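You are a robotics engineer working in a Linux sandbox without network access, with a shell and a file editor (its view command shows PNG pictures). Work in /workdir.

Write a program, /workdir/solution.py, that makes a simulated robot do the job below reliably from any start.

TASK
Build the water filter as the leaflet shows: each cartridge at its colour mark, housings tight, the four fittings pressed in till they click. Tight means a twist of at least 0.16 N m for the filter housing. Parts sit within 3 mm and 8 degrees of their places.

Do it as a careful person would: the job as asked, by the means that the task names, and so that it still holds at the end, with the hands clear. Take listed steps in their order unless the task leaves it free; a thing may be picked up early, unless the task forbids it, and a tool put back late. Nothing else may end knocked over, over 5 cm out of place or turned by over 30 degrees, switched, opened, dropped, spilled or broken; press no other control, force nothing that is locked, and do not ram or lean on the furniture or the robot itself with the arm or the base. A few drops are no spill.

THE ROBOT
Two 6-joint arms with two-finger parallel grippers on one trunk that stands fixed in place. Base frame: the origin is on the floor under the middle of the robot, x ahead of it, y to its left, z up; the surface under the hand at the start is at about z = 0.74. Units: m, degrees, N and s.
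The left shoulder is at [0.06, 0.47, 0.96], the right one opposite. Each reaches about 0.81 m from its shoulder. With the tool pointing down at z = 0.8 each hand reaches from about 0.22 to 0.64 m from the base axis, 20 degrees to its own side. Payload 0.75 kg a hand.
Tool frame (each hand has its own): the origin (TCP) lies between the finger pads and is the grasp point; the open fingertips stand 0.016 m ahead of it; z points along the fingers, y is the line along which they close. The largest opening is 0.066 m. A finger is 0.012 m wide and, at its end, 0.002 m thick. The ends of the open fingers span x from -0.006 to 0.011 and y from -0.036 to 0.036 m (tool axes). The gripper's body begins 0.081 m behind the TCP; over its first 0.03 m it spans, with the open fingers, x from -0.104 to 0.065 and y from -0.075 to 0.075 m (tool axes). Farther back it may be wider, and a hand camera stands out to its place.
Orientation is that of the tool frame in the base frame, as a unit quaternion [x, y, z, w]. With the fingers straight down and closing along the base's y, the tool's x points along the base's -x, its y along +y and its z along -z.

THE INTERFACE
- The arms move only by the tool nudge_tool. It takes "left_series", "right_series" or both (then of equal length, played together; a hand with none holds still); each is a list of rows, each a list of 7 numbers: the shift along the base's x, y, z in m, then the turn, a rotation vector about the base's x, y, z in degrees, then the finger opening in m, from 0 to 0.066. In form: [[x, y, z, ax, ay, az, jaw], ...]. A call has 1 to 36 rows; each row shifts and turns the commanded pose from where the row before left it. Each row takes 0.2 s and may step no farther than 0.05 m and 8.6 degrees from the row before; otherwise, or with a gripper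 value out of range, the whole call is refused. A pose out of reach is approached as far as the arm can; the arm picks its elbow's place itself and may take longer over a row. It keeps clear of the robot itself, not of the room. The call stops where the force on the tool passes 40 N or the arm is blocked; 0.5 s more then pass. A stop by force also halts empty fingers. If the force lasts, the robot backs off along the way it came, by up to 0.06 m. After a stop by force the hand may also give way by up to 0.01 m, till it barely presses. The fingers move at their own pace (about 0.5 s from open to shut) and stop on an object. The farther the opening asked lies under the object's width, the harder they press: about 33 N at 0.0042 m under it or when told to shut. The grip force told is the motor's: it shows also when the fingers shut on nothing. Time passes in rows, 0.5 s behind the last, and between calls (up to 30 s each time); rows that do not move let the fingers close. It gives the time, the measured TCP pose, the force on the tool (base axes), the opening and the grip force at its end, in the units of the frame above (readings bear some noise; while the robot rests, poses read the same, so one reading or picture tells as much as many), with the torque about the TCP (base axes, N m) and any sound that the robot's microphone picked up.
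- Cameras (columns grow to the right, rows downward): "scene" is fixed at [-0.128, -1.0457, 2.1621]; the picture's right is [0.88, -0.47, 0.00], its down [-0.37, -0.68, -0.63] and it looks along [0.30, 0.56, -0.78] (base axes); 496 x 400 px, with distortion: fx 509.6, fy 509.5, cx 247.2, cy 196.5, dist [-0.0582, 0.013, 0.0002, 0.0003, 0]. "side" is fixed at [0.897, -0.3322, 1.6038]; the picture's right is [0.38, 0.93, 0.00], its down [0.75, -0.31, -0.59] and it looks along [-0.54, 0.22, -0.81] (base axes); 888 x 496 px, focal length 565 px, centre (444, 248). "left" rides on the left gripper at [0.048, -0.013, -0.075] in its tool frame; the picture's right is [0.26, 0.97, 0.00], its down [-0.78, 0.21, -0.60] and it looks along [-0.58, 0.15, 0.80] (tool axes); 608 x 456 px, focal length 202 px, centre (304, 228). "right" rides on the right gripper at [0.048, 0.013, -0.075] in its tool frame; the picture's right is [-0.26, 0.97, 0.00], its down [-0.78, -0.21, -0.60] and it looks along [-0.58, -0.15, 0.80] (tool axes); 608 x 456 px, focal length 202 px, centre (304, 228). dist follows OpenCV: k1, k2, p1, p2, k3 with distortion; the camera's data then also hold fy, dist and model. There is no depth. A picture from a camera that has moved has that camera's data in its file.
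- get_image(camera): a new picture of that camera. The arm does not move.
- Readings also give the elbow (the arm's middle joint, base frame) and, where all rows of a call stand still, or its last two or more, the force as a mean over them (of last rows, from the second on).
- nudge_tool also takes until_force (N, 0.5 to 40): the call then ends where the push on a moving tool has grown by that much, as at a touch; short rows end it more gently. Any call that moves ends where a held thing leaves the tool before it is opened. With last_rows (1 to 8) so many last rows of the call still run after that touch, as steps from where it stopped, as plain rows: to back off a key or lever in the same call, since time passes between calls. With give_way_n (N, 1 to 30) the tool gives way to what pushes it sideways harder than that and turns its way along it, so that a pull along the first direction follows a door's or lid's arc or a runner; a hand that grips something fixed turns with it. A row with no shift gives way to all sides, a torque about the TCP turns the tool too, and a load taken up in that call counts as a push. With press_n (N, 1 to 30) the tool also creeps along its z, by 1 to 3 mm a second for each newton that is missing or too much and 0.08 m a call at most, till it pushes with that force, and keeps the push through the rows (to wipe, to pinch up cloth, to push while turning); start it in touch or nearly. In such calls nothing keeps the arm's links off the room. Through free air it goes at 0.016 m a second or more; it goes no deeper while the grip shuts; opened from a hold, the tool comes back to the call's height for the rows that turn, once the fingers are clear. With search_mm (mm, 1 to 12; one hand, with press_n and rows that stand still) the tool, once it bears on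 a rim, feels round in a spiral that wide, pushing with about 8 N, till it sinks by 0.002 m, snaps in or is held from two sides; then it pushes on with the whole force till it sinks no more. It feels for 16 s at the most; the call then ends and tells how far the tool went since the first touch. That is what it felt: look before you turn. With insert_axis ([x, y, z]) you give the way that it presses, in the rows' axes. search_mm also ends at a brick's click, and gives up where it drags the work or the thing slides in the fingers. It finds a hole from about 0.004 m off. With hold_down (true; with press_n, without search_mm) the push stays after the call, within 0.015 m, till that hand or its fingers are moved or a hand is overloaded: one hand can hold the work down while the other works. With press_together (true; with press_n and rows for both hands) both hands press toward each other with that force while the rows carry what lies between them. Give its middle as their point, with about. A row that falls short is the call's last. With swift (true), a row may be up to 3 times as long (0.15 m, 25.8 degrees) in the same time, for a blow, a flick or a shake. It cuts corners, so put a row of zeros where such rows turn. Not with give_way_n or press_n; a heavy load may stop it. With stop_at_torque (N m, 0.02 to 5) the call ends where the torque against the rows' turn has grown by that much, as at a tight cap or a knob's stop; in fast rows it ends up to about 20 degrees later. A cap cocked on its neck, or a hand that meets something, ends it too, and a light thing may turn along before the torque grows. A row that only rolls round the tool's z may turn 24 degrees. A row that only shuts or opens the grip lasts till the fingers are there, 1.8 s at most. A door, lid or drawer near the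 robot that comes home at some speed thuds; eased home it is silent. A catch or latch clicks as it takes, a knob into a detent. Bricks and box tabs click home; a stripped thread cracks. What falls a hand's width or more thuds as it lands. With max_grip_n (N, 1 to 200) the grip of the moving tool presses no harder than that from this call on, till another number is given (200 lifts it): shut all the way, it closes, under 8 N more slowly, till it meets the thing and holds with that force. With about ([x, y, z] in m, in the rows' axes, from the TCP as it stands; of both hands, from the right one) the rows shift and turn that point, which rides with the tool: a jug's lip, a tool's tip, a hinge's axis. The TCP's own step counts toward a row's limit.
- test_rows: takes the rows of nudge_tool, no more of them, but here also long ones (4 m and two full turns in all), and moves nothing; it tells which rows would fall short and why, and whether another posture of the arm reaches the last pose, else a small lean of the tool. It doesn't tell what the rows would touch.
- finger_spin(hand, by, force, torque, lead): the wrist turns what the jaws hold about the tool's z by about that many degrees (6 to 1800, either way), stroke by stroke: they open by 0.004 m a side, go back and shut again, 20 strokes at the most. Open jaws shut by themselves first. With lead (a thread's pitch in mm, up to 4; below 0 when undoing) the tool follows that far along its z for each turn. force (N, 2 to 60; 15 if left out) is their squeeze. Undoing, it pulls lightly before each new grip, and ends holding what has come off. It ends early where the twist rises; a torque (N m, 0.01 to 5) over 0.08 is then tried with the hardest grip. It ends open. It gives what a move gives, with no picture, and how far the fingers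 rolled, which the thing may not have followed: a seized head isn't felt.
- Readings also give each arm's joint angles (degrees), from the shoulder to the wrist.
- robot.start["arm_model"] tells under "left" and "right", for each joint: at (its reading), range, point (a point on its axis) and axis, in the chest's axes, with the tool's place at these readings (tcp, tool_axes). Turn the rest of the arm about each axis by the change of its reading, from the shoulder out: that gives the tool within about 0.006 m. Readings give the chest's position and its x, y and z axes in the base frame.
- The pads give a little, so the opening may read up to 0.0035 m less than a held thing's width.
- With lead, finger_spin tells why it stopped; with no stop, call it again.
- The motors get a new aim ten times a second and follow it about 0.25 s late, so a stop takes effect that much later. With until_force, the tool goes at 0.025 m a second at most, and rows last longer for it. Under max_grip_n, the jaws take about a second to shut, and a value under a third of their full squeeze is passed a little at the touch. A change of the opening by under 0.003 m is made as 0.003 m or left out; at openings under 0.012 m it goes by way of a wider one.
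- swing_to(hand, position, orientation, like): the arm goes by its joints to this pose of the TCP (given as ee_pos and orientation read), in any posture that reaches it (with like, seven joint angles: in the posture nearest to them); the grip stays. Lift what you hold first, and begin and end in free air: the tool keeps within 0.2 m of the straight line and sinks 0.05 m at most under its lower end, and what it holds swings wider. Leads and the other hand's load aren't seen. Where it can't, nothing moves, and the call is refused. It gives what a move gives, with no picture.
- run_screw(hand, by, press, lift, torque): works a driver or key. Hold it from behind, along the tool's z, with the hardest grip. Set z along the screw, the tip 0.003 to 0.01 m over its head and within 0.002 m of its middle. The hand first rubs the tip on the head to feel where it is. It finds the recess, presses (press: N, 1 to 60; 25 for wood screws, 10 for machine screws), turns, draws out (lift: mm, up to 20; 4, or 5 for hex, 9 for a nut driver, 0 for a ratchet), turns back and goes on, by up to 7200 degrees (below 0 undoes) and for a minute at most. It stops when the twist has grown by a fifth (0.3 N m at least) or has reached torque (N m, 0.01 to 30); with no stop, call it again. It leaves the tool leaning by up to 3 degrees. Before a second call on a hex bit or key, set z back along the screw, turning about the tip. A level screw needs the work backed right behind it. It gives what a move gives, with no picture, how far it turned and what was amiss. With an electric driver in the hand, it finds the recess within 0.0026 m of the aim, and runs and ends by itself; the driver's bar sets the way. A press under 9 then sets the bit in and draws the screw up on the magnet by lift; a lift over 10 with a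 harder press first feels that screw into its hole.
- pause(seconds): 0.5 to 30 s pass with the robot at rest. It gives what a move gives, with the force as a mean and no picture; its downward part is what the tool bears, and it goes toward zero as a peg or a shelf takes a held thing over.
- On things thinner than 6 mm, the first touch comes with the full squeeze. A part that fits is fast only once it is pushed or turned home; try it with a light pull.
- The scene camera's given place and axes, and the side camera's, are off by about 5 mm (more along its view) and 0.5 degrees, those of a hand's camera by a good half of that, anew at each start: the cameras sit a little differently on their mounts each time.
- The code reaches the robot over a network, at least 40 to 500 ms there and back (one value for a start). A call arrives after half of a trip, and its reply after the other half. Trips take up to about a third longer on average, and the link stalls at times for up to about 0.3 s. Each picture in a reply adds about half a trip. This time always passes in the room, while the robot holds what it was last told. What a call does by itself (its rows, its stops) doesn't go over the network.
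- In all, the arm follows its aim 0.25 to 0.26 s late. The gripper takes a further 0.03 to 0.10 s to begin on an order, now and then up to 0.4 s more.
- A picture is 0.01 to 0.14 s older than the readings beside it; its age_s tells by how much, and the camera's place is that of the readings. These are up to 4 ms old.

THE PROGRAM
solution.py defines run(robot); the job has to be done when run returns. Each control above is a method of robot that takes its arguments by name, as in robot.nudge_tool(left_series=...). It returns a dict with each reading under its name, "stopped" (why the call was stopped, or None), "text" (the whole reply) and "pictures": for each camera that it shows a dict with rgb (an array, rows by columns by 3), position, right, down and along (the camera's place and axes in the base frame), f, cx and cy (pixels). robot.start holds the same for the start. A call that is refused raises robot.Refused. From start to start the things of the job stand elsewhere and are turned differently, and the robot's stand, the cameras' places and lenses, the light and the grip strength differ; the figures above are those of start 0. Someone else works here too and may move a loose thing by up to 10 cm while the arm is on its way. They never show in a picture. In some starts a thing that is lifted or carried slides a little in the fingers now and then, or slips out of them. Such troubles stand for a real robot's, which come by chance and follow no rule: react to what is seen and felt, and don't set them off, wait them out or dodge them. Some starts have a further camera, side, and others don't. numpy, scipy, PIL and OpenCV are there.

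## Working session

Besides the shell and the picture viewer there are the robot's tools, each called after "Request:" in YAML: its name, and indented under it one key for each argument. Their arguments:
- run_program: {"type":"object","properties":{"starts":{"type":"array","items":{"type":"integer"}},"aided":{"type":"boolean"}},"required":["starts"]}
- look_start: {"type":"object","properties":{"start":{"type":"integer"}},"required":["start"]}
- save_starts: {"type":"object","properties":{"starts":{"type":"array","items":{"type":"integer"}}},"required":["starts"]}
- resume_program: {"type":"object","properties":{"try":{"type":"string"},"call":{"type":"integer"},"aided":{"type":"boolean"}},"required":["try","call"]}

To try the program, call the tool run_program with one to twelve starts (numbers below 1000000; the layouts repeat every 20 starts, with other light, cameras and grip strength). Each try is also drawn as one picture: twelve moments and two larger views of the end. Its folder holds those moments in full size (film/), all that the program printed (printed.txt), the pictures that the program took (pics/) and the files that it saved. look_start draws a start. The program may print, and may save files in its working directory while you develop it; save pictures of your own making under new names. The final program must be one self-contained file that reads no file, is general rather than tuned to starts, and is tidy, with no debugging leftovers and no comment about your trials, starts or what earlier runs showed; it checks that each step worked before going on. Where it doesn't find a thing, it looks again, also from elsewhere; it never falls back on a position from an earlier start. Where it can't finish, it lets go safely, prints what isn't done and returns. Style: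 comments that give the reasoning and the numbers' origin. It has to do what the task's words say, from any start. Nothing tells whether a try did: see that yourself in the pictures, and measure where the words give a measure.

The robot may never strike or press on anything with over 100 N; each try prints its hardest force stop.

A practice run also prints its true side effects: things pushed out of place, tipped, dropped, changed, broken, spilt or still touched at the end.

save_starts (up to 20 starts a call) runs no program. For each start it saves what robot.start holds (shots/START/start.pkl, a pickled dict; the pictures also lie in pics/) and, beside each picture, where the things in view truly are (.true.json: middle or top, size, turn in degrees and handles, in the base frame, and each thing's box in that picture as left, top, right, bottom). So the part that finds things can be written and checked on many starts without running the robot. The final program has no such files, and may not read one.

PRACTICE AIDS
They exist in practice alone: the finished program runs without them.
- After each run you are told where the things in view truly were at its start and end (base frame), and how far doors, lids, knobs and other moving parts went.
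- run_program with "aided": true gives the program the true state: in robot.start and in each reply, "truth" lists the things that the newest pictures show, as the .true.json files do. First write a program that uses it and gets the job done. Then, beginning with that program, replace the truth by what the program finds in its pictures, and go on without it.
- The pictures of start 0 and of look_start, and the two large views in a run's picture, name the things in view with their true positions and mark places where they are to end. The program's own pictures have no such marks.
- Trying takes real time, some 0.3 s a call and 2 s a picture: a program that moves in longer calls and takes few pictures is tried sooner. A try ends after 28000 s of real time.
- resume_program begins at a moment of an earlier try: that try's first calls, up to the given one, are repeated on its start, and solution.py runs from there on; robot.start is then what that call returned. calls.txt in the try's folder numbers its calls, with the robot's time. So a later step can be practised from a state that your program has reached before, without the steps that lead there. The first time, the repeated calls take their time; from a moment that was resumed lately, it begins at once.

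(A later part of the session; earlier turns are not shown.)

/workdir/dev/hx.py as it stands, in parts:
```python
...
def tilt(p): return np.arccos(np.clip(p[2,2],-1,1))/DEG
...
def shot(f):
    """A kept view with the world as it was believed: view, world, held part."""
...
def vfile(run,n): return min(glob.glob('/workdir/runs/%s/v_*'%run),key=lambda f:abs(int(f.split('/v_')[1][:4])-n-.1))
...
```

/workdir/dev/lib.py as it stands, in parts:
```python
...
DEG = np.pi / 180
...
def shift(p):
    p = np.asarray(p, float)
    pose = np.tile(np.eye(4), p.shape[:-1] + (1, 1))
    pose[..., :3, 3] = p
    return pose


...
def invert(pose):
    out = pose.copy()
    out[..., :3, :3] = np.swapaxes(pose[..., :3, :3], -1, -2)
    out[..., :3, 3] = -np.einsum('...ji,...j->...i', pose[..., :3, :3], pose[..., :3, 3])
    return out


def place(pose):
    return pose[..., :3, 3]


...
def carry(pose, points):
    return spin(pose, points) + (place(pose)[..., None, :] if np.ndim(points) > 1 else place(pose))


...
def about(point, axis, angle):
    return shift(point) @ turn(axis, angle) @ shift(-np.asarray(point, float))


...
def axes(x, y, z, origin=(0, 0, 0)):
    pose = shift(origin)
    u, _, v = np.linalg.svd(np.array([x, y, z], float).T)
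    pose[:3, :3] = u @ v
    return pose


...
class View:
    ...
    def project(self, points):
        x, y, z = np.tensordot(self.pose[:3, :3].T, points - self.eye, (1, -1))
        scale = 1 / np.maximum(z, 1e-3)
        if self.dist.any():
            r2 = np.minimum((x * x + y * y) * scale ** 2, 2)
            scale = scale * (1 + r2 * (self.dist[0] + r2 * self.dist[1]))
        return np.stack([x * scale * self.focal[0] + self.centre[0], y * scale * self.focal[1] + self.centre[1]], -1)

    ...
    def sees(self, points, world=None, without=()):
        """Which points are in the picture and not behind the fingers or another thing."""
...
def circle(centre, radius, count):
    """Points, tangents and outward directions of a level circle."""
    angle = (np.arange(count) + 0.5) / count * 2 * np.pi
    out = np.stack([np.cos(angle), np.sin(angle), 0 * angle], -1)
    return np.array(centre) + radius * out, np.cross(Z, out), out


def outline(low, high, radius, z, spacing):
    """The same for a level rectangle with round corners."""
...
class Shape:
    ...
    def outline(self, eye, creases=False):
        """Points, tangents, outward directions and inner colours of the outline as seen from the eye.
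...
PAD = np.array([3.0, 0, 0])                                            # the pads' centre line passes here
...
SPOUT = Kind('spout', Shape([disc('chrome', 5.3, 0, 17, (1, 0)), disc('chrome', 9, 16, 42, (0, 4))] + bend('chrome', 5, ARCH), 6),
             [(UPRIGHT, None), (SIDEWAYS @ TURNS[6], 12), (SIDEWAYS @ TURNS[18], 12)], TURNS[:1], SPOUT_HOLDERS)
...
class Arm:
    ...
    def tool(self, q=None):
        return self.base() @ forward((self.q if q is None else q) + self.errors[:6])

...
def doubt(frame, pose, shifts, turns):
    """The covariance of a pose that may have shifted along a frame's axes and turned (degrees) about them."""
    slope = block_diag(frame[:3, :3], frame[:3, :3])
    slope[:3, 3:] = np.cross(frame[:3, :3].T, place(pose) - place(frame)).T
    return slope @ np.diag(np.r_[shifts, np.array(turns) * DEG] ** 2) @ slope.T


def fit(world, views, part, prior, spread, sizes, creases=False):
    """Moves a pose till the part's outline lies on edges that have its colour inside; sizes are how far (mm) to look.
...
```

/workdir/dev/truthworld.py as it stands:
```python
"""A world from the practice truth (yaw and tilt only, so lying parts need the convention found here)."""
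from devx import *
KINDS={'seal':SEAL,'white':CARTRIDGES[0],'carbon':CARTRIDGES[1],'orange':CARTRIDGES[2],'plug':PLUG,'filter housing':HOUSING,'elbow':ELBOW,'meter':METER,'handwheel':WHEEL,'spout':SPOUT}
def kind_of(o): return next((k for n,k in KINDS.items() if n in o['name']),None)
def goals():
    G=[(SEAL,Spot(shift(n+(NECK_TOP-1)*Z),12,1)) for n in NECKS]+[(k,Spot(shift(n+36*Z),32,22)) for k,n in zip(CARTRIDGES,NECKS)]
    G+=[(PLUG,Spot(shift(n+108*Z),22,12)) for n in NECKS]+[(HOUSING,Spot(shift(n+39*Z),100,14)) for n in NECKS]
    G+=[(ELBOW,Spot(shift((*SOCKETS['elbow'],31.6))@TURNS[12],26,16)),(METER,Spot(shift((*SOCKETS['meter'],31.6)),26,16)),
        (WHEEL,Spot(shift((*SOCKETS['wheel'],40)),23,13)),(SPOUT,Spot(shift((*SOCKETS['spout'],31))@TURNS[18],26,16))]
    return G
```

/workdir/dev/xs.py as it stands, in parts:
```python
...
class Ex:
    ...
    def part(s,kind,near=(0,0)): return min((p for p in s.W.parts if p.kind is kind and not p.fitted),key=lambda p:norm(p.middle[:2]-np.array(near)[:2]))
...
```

```bash
cd /workdir/dev && cat > spoutoff4.py <<'E'
from hx import *
import pickle
np.set_printoptions(precision=1,suppress=True,linewidth=200)
def sight(W,v,part,tool,sz,pitches,drops,st=2.5,sy=2):
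    pinch=axes(np.cross(tool[:3,1],part.pose[:3,2]),tool[:3,1],part.pose[:3,2],carry(tool,PAD+3*Z)); fits=[]
    for pitch,drop in product(pitches,drops):
        g=about(place(pinch),tool[:3,1],pitch*DEG)@part.pose@shift(-drop*Z)
        share,pose,_=fit(W,[v],part,g,doubt(pinch,g,(0.7,0.7,sz),(sy,st,1)),(5,2.5,1.2)); fits.append((share,pitch,drop,pose))
    return fits
ims=[]
run='039_start173'; v,W,p=shot(vfile(run,59)); held0=invert(v.tool)@p.pose
for run,n in [('039_start173',k) for k in (59,65,71,83)]+[('039_start%d'%s,k) for s,k in ((160,57),(162,62),(163,60),(166,60),(179,60))]:
    v,W,p=shot(vfile(run,n))
    if run.endswith('173'): p.pose=v.tool@held0
    T=[o for o in v.things if 'spout' in o['name']][0]
    print(run,n,vfile(run,n)[-12:],'true tilt',T['tilt'],'T',T['p']+[.45,-.45,0]+[0,1.5,0])
    for sz in (0.4,1.0):
        fs=sight(W,v,p,v.tool,sz,range(-36,37,4),(0,))
        print('  ',sz,' '.join('%d:%.2f'%(f[1],f[0]) for f in fs))
        b=max(fs,key=lambda f:f[0]*(1-0.006*abs(f[1]))); d=invert(p.pose)@b[3]
        print('     best',b[1],'%.2f'%b[0],'tip',place(d),'rot',Rotation.from_matrix(d[:3,:3]).as_rotvec()/DEG,'tilt %.1f'%tilt(b[3]),'T-mid',T['p']+[.45,1.05,0]-carry(b[3],p.shape.middle),' prior T-mid',T['p']+[.45,1.05,0]-p.middle)
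        if sz==0.4: best=b[3]
    im=cv2.resize(v.rgb[:,200:400,::-1],None,fx=2,fy=2,interpolation=cv2.INTER_CUBIC)
    for pose,col in ((p.pose,(0,0,255)),(best,(0,255,255))):
        pts=carry(pose,SPOUT.shape.outline(carry(invert(pose),v.eye),False)[0])
        for x,y in v.project(pts)[v.sees(pts)]: cv2.circle(im,(int((x+.5-200)*2),int((y+.5)*2)),1,col,-1)
    ims.append(im[:,30:350])
cv2.imwrite('/workdir/spoutfit2.png',np.hstack(ims[:6]))
E
python3 spoutoff4.py
```

```text
039_start173 59 59_spo14.pkl true tilt 1 T [ 203.4 -161.9  142. ]
   0.4 -36:0.15 -32:0.14 -28:0.18 -24:0.21 -20:0.23 -16:0.25 -12:0.26 -8:0.29 -4:0.30 0:0.30 4:0.24 8:0.23 12:0.21 16:0.19 20:0.16 24:0.18 28:0.19 32:0.18 36:0.19
     best 0 0.30 tip [ 1.2  3.8 -0.3] rot [ 3.1 -2.1 -0.3] tilt 3.4 T-mid [ 1.3 -0.9 -0.1]  prior T-mid [1.  0.7 0.5]
   1.0 -36:0.15 -32:0.15 -28:0.19 -24:0.20 -20:0.22 -16:0.25 -12:0.28 -8:0.30 -4:0.30 0:0.31 4:0.25 8:0.22 12:0.20 16:0.20 20:0.17 24:0.21 28:0.17 32:0.21 36:0.21
     best 0 0.31 tip [ 1.3  4.3 -0.7] rot [ 3.4 -2.2 -0.3] tilt 3.7 T-mid [ 1.1 -0.8  0.3]  prior T-mid [1.  0.7 0.5]
039_start173 65 65_spo14.pkl true tilt 1 T [ 203.4 -161.9  138. ]
   0.4 -36:0.15 -32:0.15 -28:0.13 -24:0.15 -20:0.20 -16:0.25 -12:0.27 -8:0.32 -4:0.31 0:0.33 4:0.30 8:0.23 12:0.21 16:0.23 20:0.22 24:0.18 28:0.17 32:0.21 36:0.21
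     best 0 0.33 tip [ 2.5  1.5 -0.5] rot [ 0.6 -3.4 -0.1] tilt 2.9 T-mid [ 1.2 -0.7 -0.3]  prior T-mid [1.9 1.2 0.9]
   1.0 -36:0.16 -32:0.16 -28:0.12 -24:0.16 -20:0.21 -16:0.24 -12:0.29 -8:0.32 -4:0.31 0:0.34 4:0.30 8:0.23 12:0.22 16:0.23 20:0.20 24:0.18 28:0.17 32:0.22 36:0.24
     best 0 0.34 tip [ 2.6  2.3 -1. ] rot [ 1.2 -3.7 -0.2] tilt 3.5 T-mid [ 1.1 -0.9  0.1]  prior T-mid [1.9 1.2 0.9]
039_start173 71 71_spo14.pkl true tilt 8 T [ 206.4 -162.9  139. ]
   0.4 -36:0.21 -32:0.22 -28:0.20 -24:0.20 -20:0.19 -16:0.21 -12:0.19 -8:0.31 -4:0.43 0:0.44 4:0.43 8:0.43 12:0.30 16:0.20 20:0.24 24:0.21 28:0.21 32:0.20 36:0.20
     best 0 0.44 tip [ 2.2 -3.1  0.1] rot [-3.3 -2.8 -0. ] tilt 4.6 T-mid [ 3.2 -0.1 -0.4]  prior T-mid [4.4 1.1 1. ]
   1.0 -36:0.21 -32:0.21 -28:0.20 -24:0.19 -20:0.19 -16:0.22 -12:0.20 -8:0.31 -4:0.43 0:0.45 4:0.43 8:0.44 12:0.31 16:0.22 20:0.22 24:0.21 28:0.20 32:0.22 36:0.22
     best 0 0.45 tip [ 2.2 -3.1  0. ] rot [-3.3 -2.8 -0. ] tilt 4.6 T-mid [ 3.2 -0.1 -0.3]  prior T-mid [4.4 1.1 1. ]
039_start173 83 83_spo14.pkl true tilt 27 T [ 213.4 -166.9  143. ]
   0.4 -36:0.14 -32:0.12 -28:0.12 -24:0.15 -20:0.16 -16:0.20 -12:0.23 -8:0.24 -4:0.25 0:0.25 4:0.22 8:0.27 12:0.27 16:0.26 20:0.24 24:0.19 28:0.20 32:0.20 36:0.23
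     best 8 0.27 tip [  1.3 -11.    1.2] rot [-10.8  -1.7  -0. ] tilt 11.2 T-mid [ 9.  -2.  -0.2]  prior T-mid [11.6 -1.3  0.6]
   1.0 -36:0.14 -32:0.13 -28:0.14 -24:0.14 -20:0.16 -16:0.20 -12:0.26 -8:0.25 -4:0.25 0:0.24 4:0.21 8:0.27 12:0.25 16:0.25 20:0.21 24:0.21 28:0.20 32:0.23 36:0.22
     best 8 0.27 tip [  1.2 -11.1   1.2] rot [-10.8  -1.6  -0. ] tilt 11.2 T-mid [ 8.9 -2.  -0.2]  prior T-mid [11.6 -1.3  0.6]
039_start160 57 57_spo14.pkl true tilt 1 T [ 200.4 -158.9  141. ]
   0.4 -36:0.19 -32:0.21 -28:0.18 -24:0.23 -20:0.29 -16:0.31 -12:0.33 -8:0.46 -4:0.51 0:0.49 4:0.50 8:0.38 12:0.38 16:0.14 20:0.15 24:0.18 28:0.19 32:0.18 36:0.17
     best -4 0.51 tip [1.2 0.7 0.1] rot [ 0.8 -2.4 -0.1] tilt 2.6 T-mid [ 0.9 -1.  -1. ]  prior T-mid [0.5 0.9 0.2]
   1.0 -36:0.19 -32:0.21 -28:0.21 -24:0.24 -20:0.29 -16:0.31 -12:0.36 -8:0.46 -4:0.51 0:0.48 4:0.49 8:0.35 12:0.38 16:0.14 20:0.16 24:0.18 28:0.18 32:0.20 36:0.18
     best -4 0.51 tip [1.1 0.6 0.2] rot [ 0.8 -2.3 -0.2] tilt 2.5 T-mid [ 0.9 -0.9 -1.1]  prior T-mid [0.5 0.9 0.2]
039_start162 62 62_spo14.pkl true tilt 2 T [ 201.4 -162.9  141. ]
   0.4 -36:0.19 -32:0.17 -28:0.19 -24:0.21 -20:0.26 -16:0.24 -12:0.37 -8:0.42 -4:0.41 0:0.42 4:0.44 8:0.20 12:0.21 16:0.20 20:0.15 24:0.19 28:0.19 32:0.21 36:0.21
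     best 4 0.44 tip [ 1.1  1.5 -0.3] rot [ 0.4 -0.8  0. ] tilt 0.9 T-mid [-1.9 -0.2  0.1]  prior T-mid [-1.  -0.2  0.2]
   1.0 -36:0.19 -32:0.16 -28:0.16 -24:0.22 -20:0.25 -16:0.24 -12:0.40 -8:0.41 -4:0.41 0:0.42 4:0.42 8:0.35 12:0.22 16:0.20 20:0.12 24:0.20 28:0.18 32:0.20 36:0.20
     best 0 0.42 tip [ 1.3  1.8 -0.5] rot [ 0.8 -1.1  0. ] tilt 1.3 T-mid [-1.8 -0.3  0.2]  prior T-mid [-1.  -0.2  0.2]
039_start163 60 59_spo14.pkl true tilt 2 T [ 198.4 -157.9  137. ]
   0.4 -36:0.20 -32:0.20 -28:0.18 -24:0.17 -20:0.22 -16:0.25 -12:0.21 -8:0.26 -4:0.29 0:0.39 4:0.38 8:0.38 12:0.29 16:0.28 20:0.24 24:0.25 28:0.24 32:0.23 36:0.24
     best 0 0.39 tip [-2.9 -4.  -0.8] rot [-4.2  2.5 -0.1] tilt 5.0 T-mid [-3.3  1.3 -0.4]  prior T-mid [-2.1  1.  -2.7]
   1.0 -36:0.20 -32:0.21 -28:0.20 -24:0.18 -20:0.21 -16:0.23 -12:0.25 -8:0.29 -4:0.31 0:0.43 4:0.43 8:0.43 12:0.32 16:0.28 20:0.23 24:0.24 28:0.23 32:0.25 36:0.26
     best 0 0.43 tip [-1.6 -2.3 -2.6] rot [-2.7  1.4 -0. ] tilt 3.2 T-mid [-3.2  1.2  0.7]  prior T-mid [-2.1  1.  -2.7]
039_start166 60 60_spo14.pkl true tilt 1 T [ 199.4 -161.9  137. ]
   0.4 -36:0.17 -32:0.15 -28:0.26 -24:0.27 -20:0.22 -16:0.26 -12:0.28 -8:0.34 -4:0.38 0:0.38 4:0.38 8:0.38 12:0.38 16:0.26 20:0.23 24:0.27 28:0.27 32:0.25 36:0.25
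     best 0 0.38 tip [ 0.3  0.1 -0.7] rot [-0.4 -0.5  0. ] tilt 0.7 T-mid [-3.1 -0.6 -2.3]  prior T-mid [-2.4 -0.2 -2.7]
   1.0 -36:0.21 -32:0.17 -28:0.25 -24:0.28 -20:0.25 -16:0.32 -12:0.33 -8:0.35 -4:0.37 0:0.34 4:0.41 8:0.40 12:0.39 16:0.26 20:0.20 24:0.26 28:0.26 32:0.25 36:0.25
     best 4 0.41 tip [-0.5 -3.1 -2.1] rot [-3.5  0.   0.2] tilt 3.5 T-mid [-3.8 -0.7 -0.4]  prior T-mid [-2.4 -0.2 -2.7]
039_start179 60 59_spo14.pkl true tilt 1 T [ 203.4 -157.9  147. ]
   0.4 -36:0.17 -32:0.20 -28:0.20 -24:0.18 -20:0.23 -16:0.22 -12:0.38 -8:0.43 -4:0.45 0:0.44 4:0.46 8:0.42 12:0.28 16:0.22 20:0.19 24:0.23 28:0.22 32:0.23 36:0.23
     best 4 0.46 tip [ 0.9  0.6 -0.4] rot [-1.1 -1.3 -0. ] tilt 1.3 T-mid [-2.2  0.8  0.4]  prior T-mid [-0.1  1.6  0.6]
   1.0 -36:0.18 -32:0.19 -28:0.19 -24:0.22 -20:0.23 -16:0.24 -12:0.40 -8:0.45 -4:0.45 0:0.45 4:0.46 8:0.43 12:0.28 16:0.23 20:0.21 24:0.23 28:0.21 32:0.21 36:0.23
     best 0 0.45 tip [ 1.1  1.3 -0.9] rot [-0.  -1.4  0. ] tilt 1.2 T-mid [-1.6  0.9  0.8]  prior T-mid [-0.1  1.6  0.6]
```

View /workdir/spoutfit2.png

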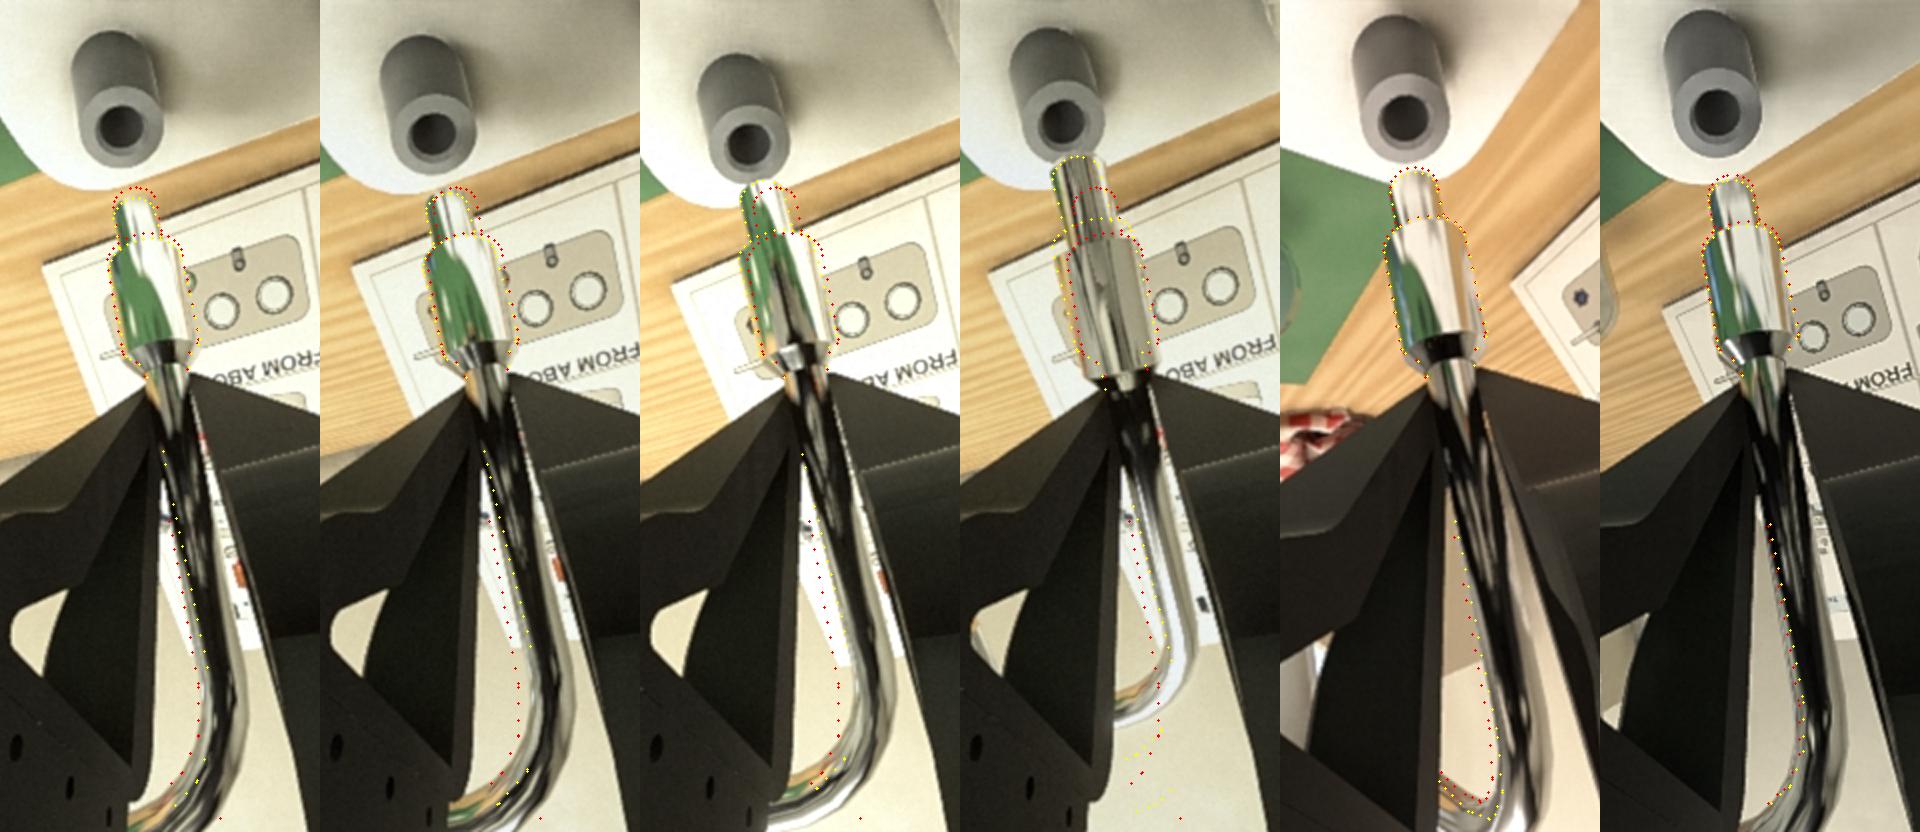

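```bash
cd /workdir && ls src && diff -r bak/src_038 src; grep -n "height <" src/*.py
```

```text
a_base.py
b_view.py
c_shapes.py
d_parts.py
e_arm.py
f_plan.py
g_sight.py
h_skills.py
i_job.py
diff -r bak/src_038/d_parts.py src/d_parts.py
124a125
> SPOUT.cost += 3 * (SPOUT.grasps[:, 0, 2, 0] > 0)                       # from above the fingers, the camera misses the stem
diff -r bak/src_038/h_skills.py src/h_skills.py
33c33
<     if part.kind is SPOUT:                                              # too little of it is in view; touch has to tell
---
>     if part.kind is SPOUT:                                              # chrome is only gone by once a touch has failed
80a81,98
> def withdraw(arm, spot):
>     """Lifts the held part off its fit. The spout is then sighted: a tap pivots it on the pinch, 57 mm above its tip."""
>     arm.line(aim(arm, spot, spot.lift), rest=2)
>     part = arm.part
>     if part.kind is SPOUT:
>         arm.world.jolt(0.5)
>         view, tool = arm.look(), arm.tool()
>         pinch = axes(np.cross(tool[:3, 1], part.pose[:3, 2]), tool[:3, 1], part.pose[:3, 2], carry(tool, PAD + 3 * Z))
>         fits = []
>         for pitch, drop in product(range(-18, 19, 6), (0, 7)):
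>             guess = about(place(pinch), tool[:3, 1], pitch * DEG) @ part.pose @ shift(-drop * Z)
>             share, pose, _ = fit(arm.world, [view], part, guess, doubt(pinch, guess, (1.2, 0.7, 3), (2, 2.5, 1)), (5, 2.5, 1.2))
>             fits.append((share * (1 - 0.012 * abs(pitch) - 0.02 * drop), pose))     # a big change has to beat chance
>         share, pose = max(fits, key=lambda one: one[0])
>         if share > 0.26:
>             part.pose, arm.held = pose, invert(tool) @ pose
> 
> 
83a102,103
>         if count and arm.part.kind is SPOUT:
>             withdraw(arm, spot)
99c119
<     arm.line(aim(arm, spot, spot.lift))
---
>     withdraw(arm, spot)
116c136,139
<             return
---
>             break
>     if arm.part.kind is SPOUT and not arm.part.fitted:                  # it may be beside its socket, and would topple
>         withdraw(arm, spot)
>         raise Trouble('the spout did not click')
src/h_skills.py:115:        if height < -3:
```

```bash
cd /workdir && cat dev/spoutoff4.py; sed -n '/^def spout/,/^def [a-z]/p' dev/hx.py
```

```text
from hx import *
import pickle
np.set_printoptions(precision=1,suppress=True,linewidth=200)
def sight(W,v,part,tool,sz,pitches,drops,st=2.5,sy=2):
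    pinch=axes(np.cross(tool[:3,1],part.pose[:3,2]),tool[:3,1],part.pose[:3,2],carry(tool,PAD+3*Z)); fits=[]
    for pitch,drop in product(pitches,drops):
        g=about(place(pinch),tool[:3,1],pitch*DEG)@part.pose@shift(-drop*Z)
        share,pose,_=fit(W,[v],part,g,doubt(pinch,g,(0.7,0.7,sz),(sy,st,1)),(5,2.5,1.2)); fits.append((share,pitch,drop,pose))
    return fits
ims=[]
run='039_start173'; v,W,p=shot(vfile(run,59)); held0=invert(v.tool)@p.pose
for run,n in [('039_start173',k) for k in (59,65,71,83)]+[('039_start%d'%s,k) for s,k in ((160,57),(162,62),(163,60),(166,60),(179,60))]:
    v,W,p=shot(vfile(run,n))
    if run.endswith('173'): p.pose=v.tool@held0
    T=[o for o in v.things if 'spout' in o['name']][0]
    print(run,n,vfile(run,n)[-12:],'true tilt',T['tilt'],'T',T['p']+[.45,-.45,0]+[0,1.5,0])
    for sz in (0.4,1.0):
        fs=sight(W,v,p,v.tool,sz,range(-36,37,4),(0,))
        print('  ',sz,' '.join('%d:%.2f'%(f[1],f[0]) for f in fs))
        b=max(fs,key=lambda f:f[0]*(1-0.006*abs(f[1]))); d=invert(p.pose)@b[3]
        print('     best',b[1],'%.2f'%b[0],'tip',place(d),'rot',Rotation.from_matrix(d[:3,:3]).as_rotvec()/DEG,'tilt %.1f'%tilt(b[3]),'T-mid',T['p']+[.45,1.05,0]-carry(b[3],p.shape.middle),' prior T-mid',T['p']+[.45,1.05,0]-p.middle)
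        if sz==0.4: best=b[3]
    im=cv2.resize(v.rgb[:,200:400,::-1],None,fx=2,fy=2,interpolation=cv2.INTER_CUBIC)
    for pose,col in ((p.pose,(0,0,255)),(best,(0,255,255))):
        pts=carry(pose,SPOUT.shape.outline(carry(invert(pose),v.eye),False)[0])
        for x,y in v.project(pts)[v.sees(pts)]: cv2.circle(im,(int((x+.5-200)*2),int((y+.5)*2)),1,col,-1)
    ims.append(im[:,30:350])
cv2.imwrite('/workdir/spoutfit2.png',np.hstack(ims[:6]))
def spout(robot,seconds):
    """The spout alone, with a wrong idea of how it sits in the hand."""
    install(); cap(seconds); S.tag='survey'; S.done=False
    errs={0:(2.5,0,0),6:(-3,1,0),19:(0,-3,0),3:(0,3,0),13:(-2,-2,0),2:(3,2,0)}
    job=lib.Job(begin(robot)); job.survey()
    def spoil(a,spot):
        if not S.done:
            S.done=True; e=np.array(errs.get(START%20,(2.5,-2,0)),float); pinch=carry(a.part.pose,57*Z)
            pose=about(pinch,unit(np.cross(-Z,e)),norm(e)/57)@a.part.pose; S.true=a.held
            a.part.pose=pose; a.hold(a.part); L('  SPOILED',e)
    hookup(lib,'insert',None,spoil)
    def after(r,a,spot):
        d=invert(S.true)@a.held; L('  withdrew best %.2f'%max(S.fits),'vs first grasp',f1(place(d)),f1(Rotation.from_matrix(d[:3,:3]).as_rotvec()/DEG),'tip-spot',f1(place(a.part.pose-spot.pose)))
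    hookup(lib,'withdraw',after)
    hookup(lib,'fit',lambda r,*a,**k:S.all.append(r[0])); S.all=[]
    hookup(lib,'withdraw',lambda r,*a:L('   shares',np.round(S.all[-14:],2).tolist()))
    steps(job,[14])
```

```bash
cd /workdir && sed -n 1,150p src/h_skills.py; grep -n -i "spout" src/*.py | cut -c1-200
```

```text
# -------------------------------------------------------------------- skills
# Where a part that has met a rim is tried next (mm): the fits have about 1 mm of play; the aim mostly errs by as much.
TAPS = [(0, 0, 0)] + [spin(turn(Z, k * 137.5 * DEG), 1.05 * np.sqrt(k) * X) for k in range(20)]
# A housing stands on its thread 9 mm above the seal and is home after three turns.
THREAD, HOME = 9.0, 1080 * DEG


def travel(arm, tool):
    arm.follow(*way(arm.world, arm, arm.joints(tool)))


def aim(arm, spot, height=0.0, offset=0.0):
    """The tool pose that puts the held part so far above a spot."""
    return shift(height * Z + offset) @ spot.pose @ invert(arm.held)


def above(part, spot):
    return (place(part.pose) - place(spot.pose))[2]


def push(arm, tool, force, aside=0.0, **options):
    """Moves the held part to where it may touch, bearing down on it with this force, and perhaps aside."""
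    arm.world.jolt(0.15)
    return arm.line(tool, 0.15, rest=2, free=False, bend=arm.bend(aside - force * Z, place(arm.part.pose)), **options)


def inspect(arm):
    """Finds how the part sits in the fingers: about as it was taken, as it was last seen, or slipped."""
    part, world = arm.part, arm.world
    if not arm.holds(part.kind.width[arm.row]):
        raise Trouble(f'the {part.kind.name} slipped out of the fingers')
    view = arm.look()
    if part.kind is SPOUT:                                              # chrome is only gone by once a touch has failed
        return
    pads, taken = arm.tool() @ shift(PAD + 10 * Z), arm.tool() @ arm.taken
    give = doubt(pads, taken, (0.5, 0.3, 0.5), (0.7, 1, 0.7))
    if part.kind is SEAL:                                               # it droops from the pinch
        pinch = axes(np.cross(pads[:3, 1], taken[:3, 2]), pads[:3, 1], taken[:3, 2], place(pads))
        give = doubt(pinch, taken, (2, 0.3, 0.6), (2.5, 2, 2))
    # It may have slid down between the pads by up to some 25 mm. A freer fit has to beat what it gains by chance.
    slid = shift(np.arange(0, 25, 8)[:, None] * (pads[2, 1] * pads[:3, 1] - Z)) @ taken
    fits = [fit(world, [view], part, pose, give, (2.5, 1.2)) for pose in (taken, part.pose)]
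    fits += [fit(world, [view], part, pose, doubt(pads, pose, (2.5, 0.5, 2.5), (2, 7, 2)), (6, 2.5, 1.2)) for pose in slid]
    shares, poses, _ = map(np.array, zip(*fits))
    chance = np.r_[0, 0.15, [0.38] * len(slid)]
    best = np.argmax(shares * (1 - chance) + 0.3 * colour_score([Evidence(view, world, part)], part.shape, poses))
    if shares[best] > 0.26:
        part.pose, arm.held = poses[best], invert(arm.tool()) @ poses[best]
    if part.kind is METER:
        arm.regard(read_dial(world, [view], part))


def draw(arm):
    """Lifts the part that has just been taken. Gives whether it came.

    The arm gives unevenly, so a plain pull on a stem that sticks in its hole turns into a side load, which locks
    the stem and can drag the board. So a stem is first lifted only a little, and if it lags it is pulled straight up.
    """
    start, stem = arm.tool(), bool(arm.part.kind.holders) and arm.part.pose[2, 2] > 0.9
    for height, lag in [(9, 4.5)] * int(stem) + [(28, 9)]:
        goal = shift(height * Z) @ start
        for force in (0, 5, 8, 11):
            arm.line(goal, 0.4, rest=2, free=not force, bend=arm.bend(force * Z, place(arm.part.pose)))
            if place(goal - arm.tool())[2] < lag:
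                break
        else:
            arm.part.vain.append(start[:3, 2])
            return False
    return True


def let_go(arm, jaw, back):
    """Opens the fingers and draws them back."""
    arm.relax()
    arm.part = None
    arm.grip(jaw)
    tools = arm.tool() @ shift(-np.linspace(back, 0, 6)[:, None] * Z)
    arm.line(tools[np.argmax(slack(arm.joints(tools)) > -4 * DEG)], 0.5, rest=2)


def withdraw(arm, spot):
    """Lifts the held part off its fit. The spout is then sighted: a tap pivots it on the pinch, 57 mm above its tip."""
    arm.line(aim(arm, spot, spot.lift), rest=2)
    part = arm.part
    if part.kind is SPOUT:
        arm.world.jolt(0.5)
        view, tool = arm.look(), arm.tool()
        pinch = axes(np.cross(tool[:3, 1], part.pose[:3, 2]), tool[:3, 1], part.pose[:3, 2], carry(tool, PAD + 3 * Z))
        fits = []
        for pitch, drop in product(range(-18, 19, 6), (0, 7)):
            guess = about(place(pinch), tool[:3, 1], pitch * DEG) @ part.pose @ shift(-drop * Z)
            share, pose, _ = fit(arm.world, [view], part, guess, doubt(pinch, guess, (1.2, 0.7, 3), (2, 2.5, 1)), (5, 2.5, 1.2))
            fits.append((share * (1 - 0.012 * abs(pitch) - 0.02 * drop), pose))     # a big change has to beat chance
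        share, pose = max(fits, key=lambda one: one[0])
        if share > 0.26:
            part.pose, arm.held = pose, invert(tool) @ pose


def insert(arm, spot):
    """Lowers the held part into its fit. Where it stays on the rim it is lifted and tried a little aside."""
    for count, offset in enumerate(TAPS):
        if count and arm.part.kind is SPOUT:
            withdraw(arm, spot)
        arm.line(aim(arm, spot, spot.depth + 2.5, offset), rest=2)
        if above(arm.part, spot) < spot.depth + 8:
            if count % 4 == 1:
                arm.world.jolt(0.5)
                inspect(arm)
            arm.settle(aim(arm, spot, spot.depth + 2.5, offset), 0.8)
            push(arm, aim(arm, spot, max(spot.depth - 7, 0), offset), 1.5)
        height = above(arm.part, spot) - spot.depth
        if height > 4:                                                  # an early touch: it has slid down in the fingers
            arm.slid(shift(-height * Z) @ arm.part.pose)
            break
        if height < -3:
            inspect(arm)
            if above(arm.part, spot) < spot.depth - 2.5 and norm(place(arm.part.pose - spot.pose)[:2]) < 6.5:
                return
    withdraw(arm, spot)
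    raise Trouble(f'the {arm.part.kind.name} does not go in')


def lower(arm, spot):
    """Puts the held part down on the board or into a loose fit."""
    if spot.depth:
        insert(arm, spot)
    if above(arm.part, spot) > 1.5:
        push(arm, aim(arm, spot), 1)


def press(arm, spot):
    """Pushes a fitting home, harder and harder till it clicks; that takes 12 to 18 N."""
    insert(arm, spot)
    for force in (5, 12, 18, 24, 30, 36):
        if push(arm, aim(arm, spot), force, may_stop=True) or arm.part.fitted:
            break
    if arm.part.kind is SPOUT and not arm.part.fitted:                  # it may be beside its socket, and would topple
        withdraw(arm, spot)
        raise Trouble('the spout did not click')


def hook(arm, spot):
    """Puts a seal over its neck like a tyre: the far side first, drawn against the neck, then the pinched side."""
    def at(out, height, tilt):
        return spot.tipped(aim(arm, spot), out, height, tilt)

    tilt = next((tilt for tilt in (18, 15) if slack(arm.joints(at(4, 15, tilt))) > -3 * DEG), spot.tilt)
    for deeper in range(3):
        arm.line(at(4, 15, tilt), rest=2)
        inspect(arm)
src/b_view.py:157:SOCKETS = {'elbow': (129.2, 71.8), 'meter': (129.2, -16.3), 'spout': (203.4, -132.5), 'wheel': (141.1, -132.4)}
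src/b_view.py:175:    for name, top, radius, hole in (('elbow', 47.6, 9.1, 4.1), ('meter', 47.6, 9.1, 4.1), ('spout', 47.0, 10.5, 5.6)):
src/d_parts.py:83:SPOUT_HOLDERS = [(190, -305, 0, 16), (*SOCKETS['spout'], 33, 47)]
src/d_parts.py:120:SPOUT = Kind('spout', Shape([disc('chrome', 5.3, 0, 17, (1, 0)), disc('chrome', 9, 16, 42, (0, 4))] + bend('chrome', 5, ARCH), 6),
src/d_parts.py:121:             [(UPRIGHT, None), (SIDEWAYS @ TURNS[6], 12), (SIDEWAYS @ TURNS[18], 12)], TURNS[:1], SPOUT_HOLDERS)
src/d_parts.py:122:# Chrome slides in the pads at about the force that clicks it in, so the spout is held just above its shoulder.
src/d_parts.py:124:SPOUT.handle(10, shift(77 * Z), 35, (-20,), (3,), TURNS).handle(10, shift(77 * Z), 35, (-20,), (10,), TURNS, cost=5)
src/d_parts.py:125:SPOUT.cost += 3 * (SPOUT.grasps[:, 0, 2, 0] > 0)                       # from above the fingers, the camera misses the stem
src/d_parts.py:126:FITTINGS = ELBOW, METER, SPOUT, WHEEL
src/d_parts.py:145:        self.oriented = kind not in (METER, SPOUT)                      # their turn takes a look from above
src/d_parts.py:155:               for name, radius in (('elbow', 9.1), ('meter', 9.1), ('spout', 10.5))]
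src/d_parts.py:159:               for at in PLUG_HOLDERS + FITTING_HOLDERS + SPOUT_HOLDERS if not at[2]])
src/e_arm.py:278:        """The held part turns out to be here. The spout's round tube may then have rolled in the pads, too."""
src/e_arm.py:280:        self.part.oriented &= self.part.kind is not SPOUT
src/g_sight.py:228:                       for yaw in TURNS[::1 if part.kind is SPOUT else 99] if zone(np.array(holder[:3]))])
src/h_skills.py:33:    if part.kind is SPOUT:                                              # chrome is only gone by once a touch has failed
src/h_skills.py:82:    """Lifts the held part off its fit. The spout is then sighted: a tap pivots it on the pinch, 57 mm above its tip."""
src/h_skills.py:85:    if part.kind is SPOUT:
src/h_skills.py:102:        if count and arm.part.kind is SPOUT:
src/h_skills.py:137:    if arm.part.kind is SPOUT and not arm.part.fitted:                  # it may be beside its socket, and would topple
src/h_skills.py:139:        raise Trouble('the spout did not click')
src/i_job.py:8:STOCK = [CARTRIDGES[2], *[PLUG] * 3, *[HOUSING] * 3, CARTRIDGES[1], *[SEAL] * 3, CARTRIDGES[0], WHEEL, ELBOW, METER, SPOUT]
src/i_job.py:110:        if part.kind is SPOUT and part.pose[2, 2] > 0.95:                # a hole fixes its stem better than pictures do
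src/i_job.py:111:            for holder in SPOUT_HOLDERS:
src/i_job.py:124:        if part.kind is not SPOUT:                                      # chrome from the side misleads
src/i_job.py:144:        close, far = list(islice(sides, 4 if part.kind is SPOUT else 2)), []          # thin chrome takes more pictures
src/i_job.py:160:                part.oriented |= part.kind is SPOUT
src/i_job.py:393:        The spout's tube rolls by up to 4 degrees to the left in the pads as it is lifted, and is fast once it has clicked.
src/i_job.py:404:                   (SPOUT, spot(SOCKETS['spout'], 31, 38, 16, -92), press), (WHEEL, spot(SOCKETS['wheel'], 40, 23, 13), press)])
src/i_job.py:410:            part.verified, part.oriented = False, kind not in (METER, SPOUT)       # it may have been brushed since
```

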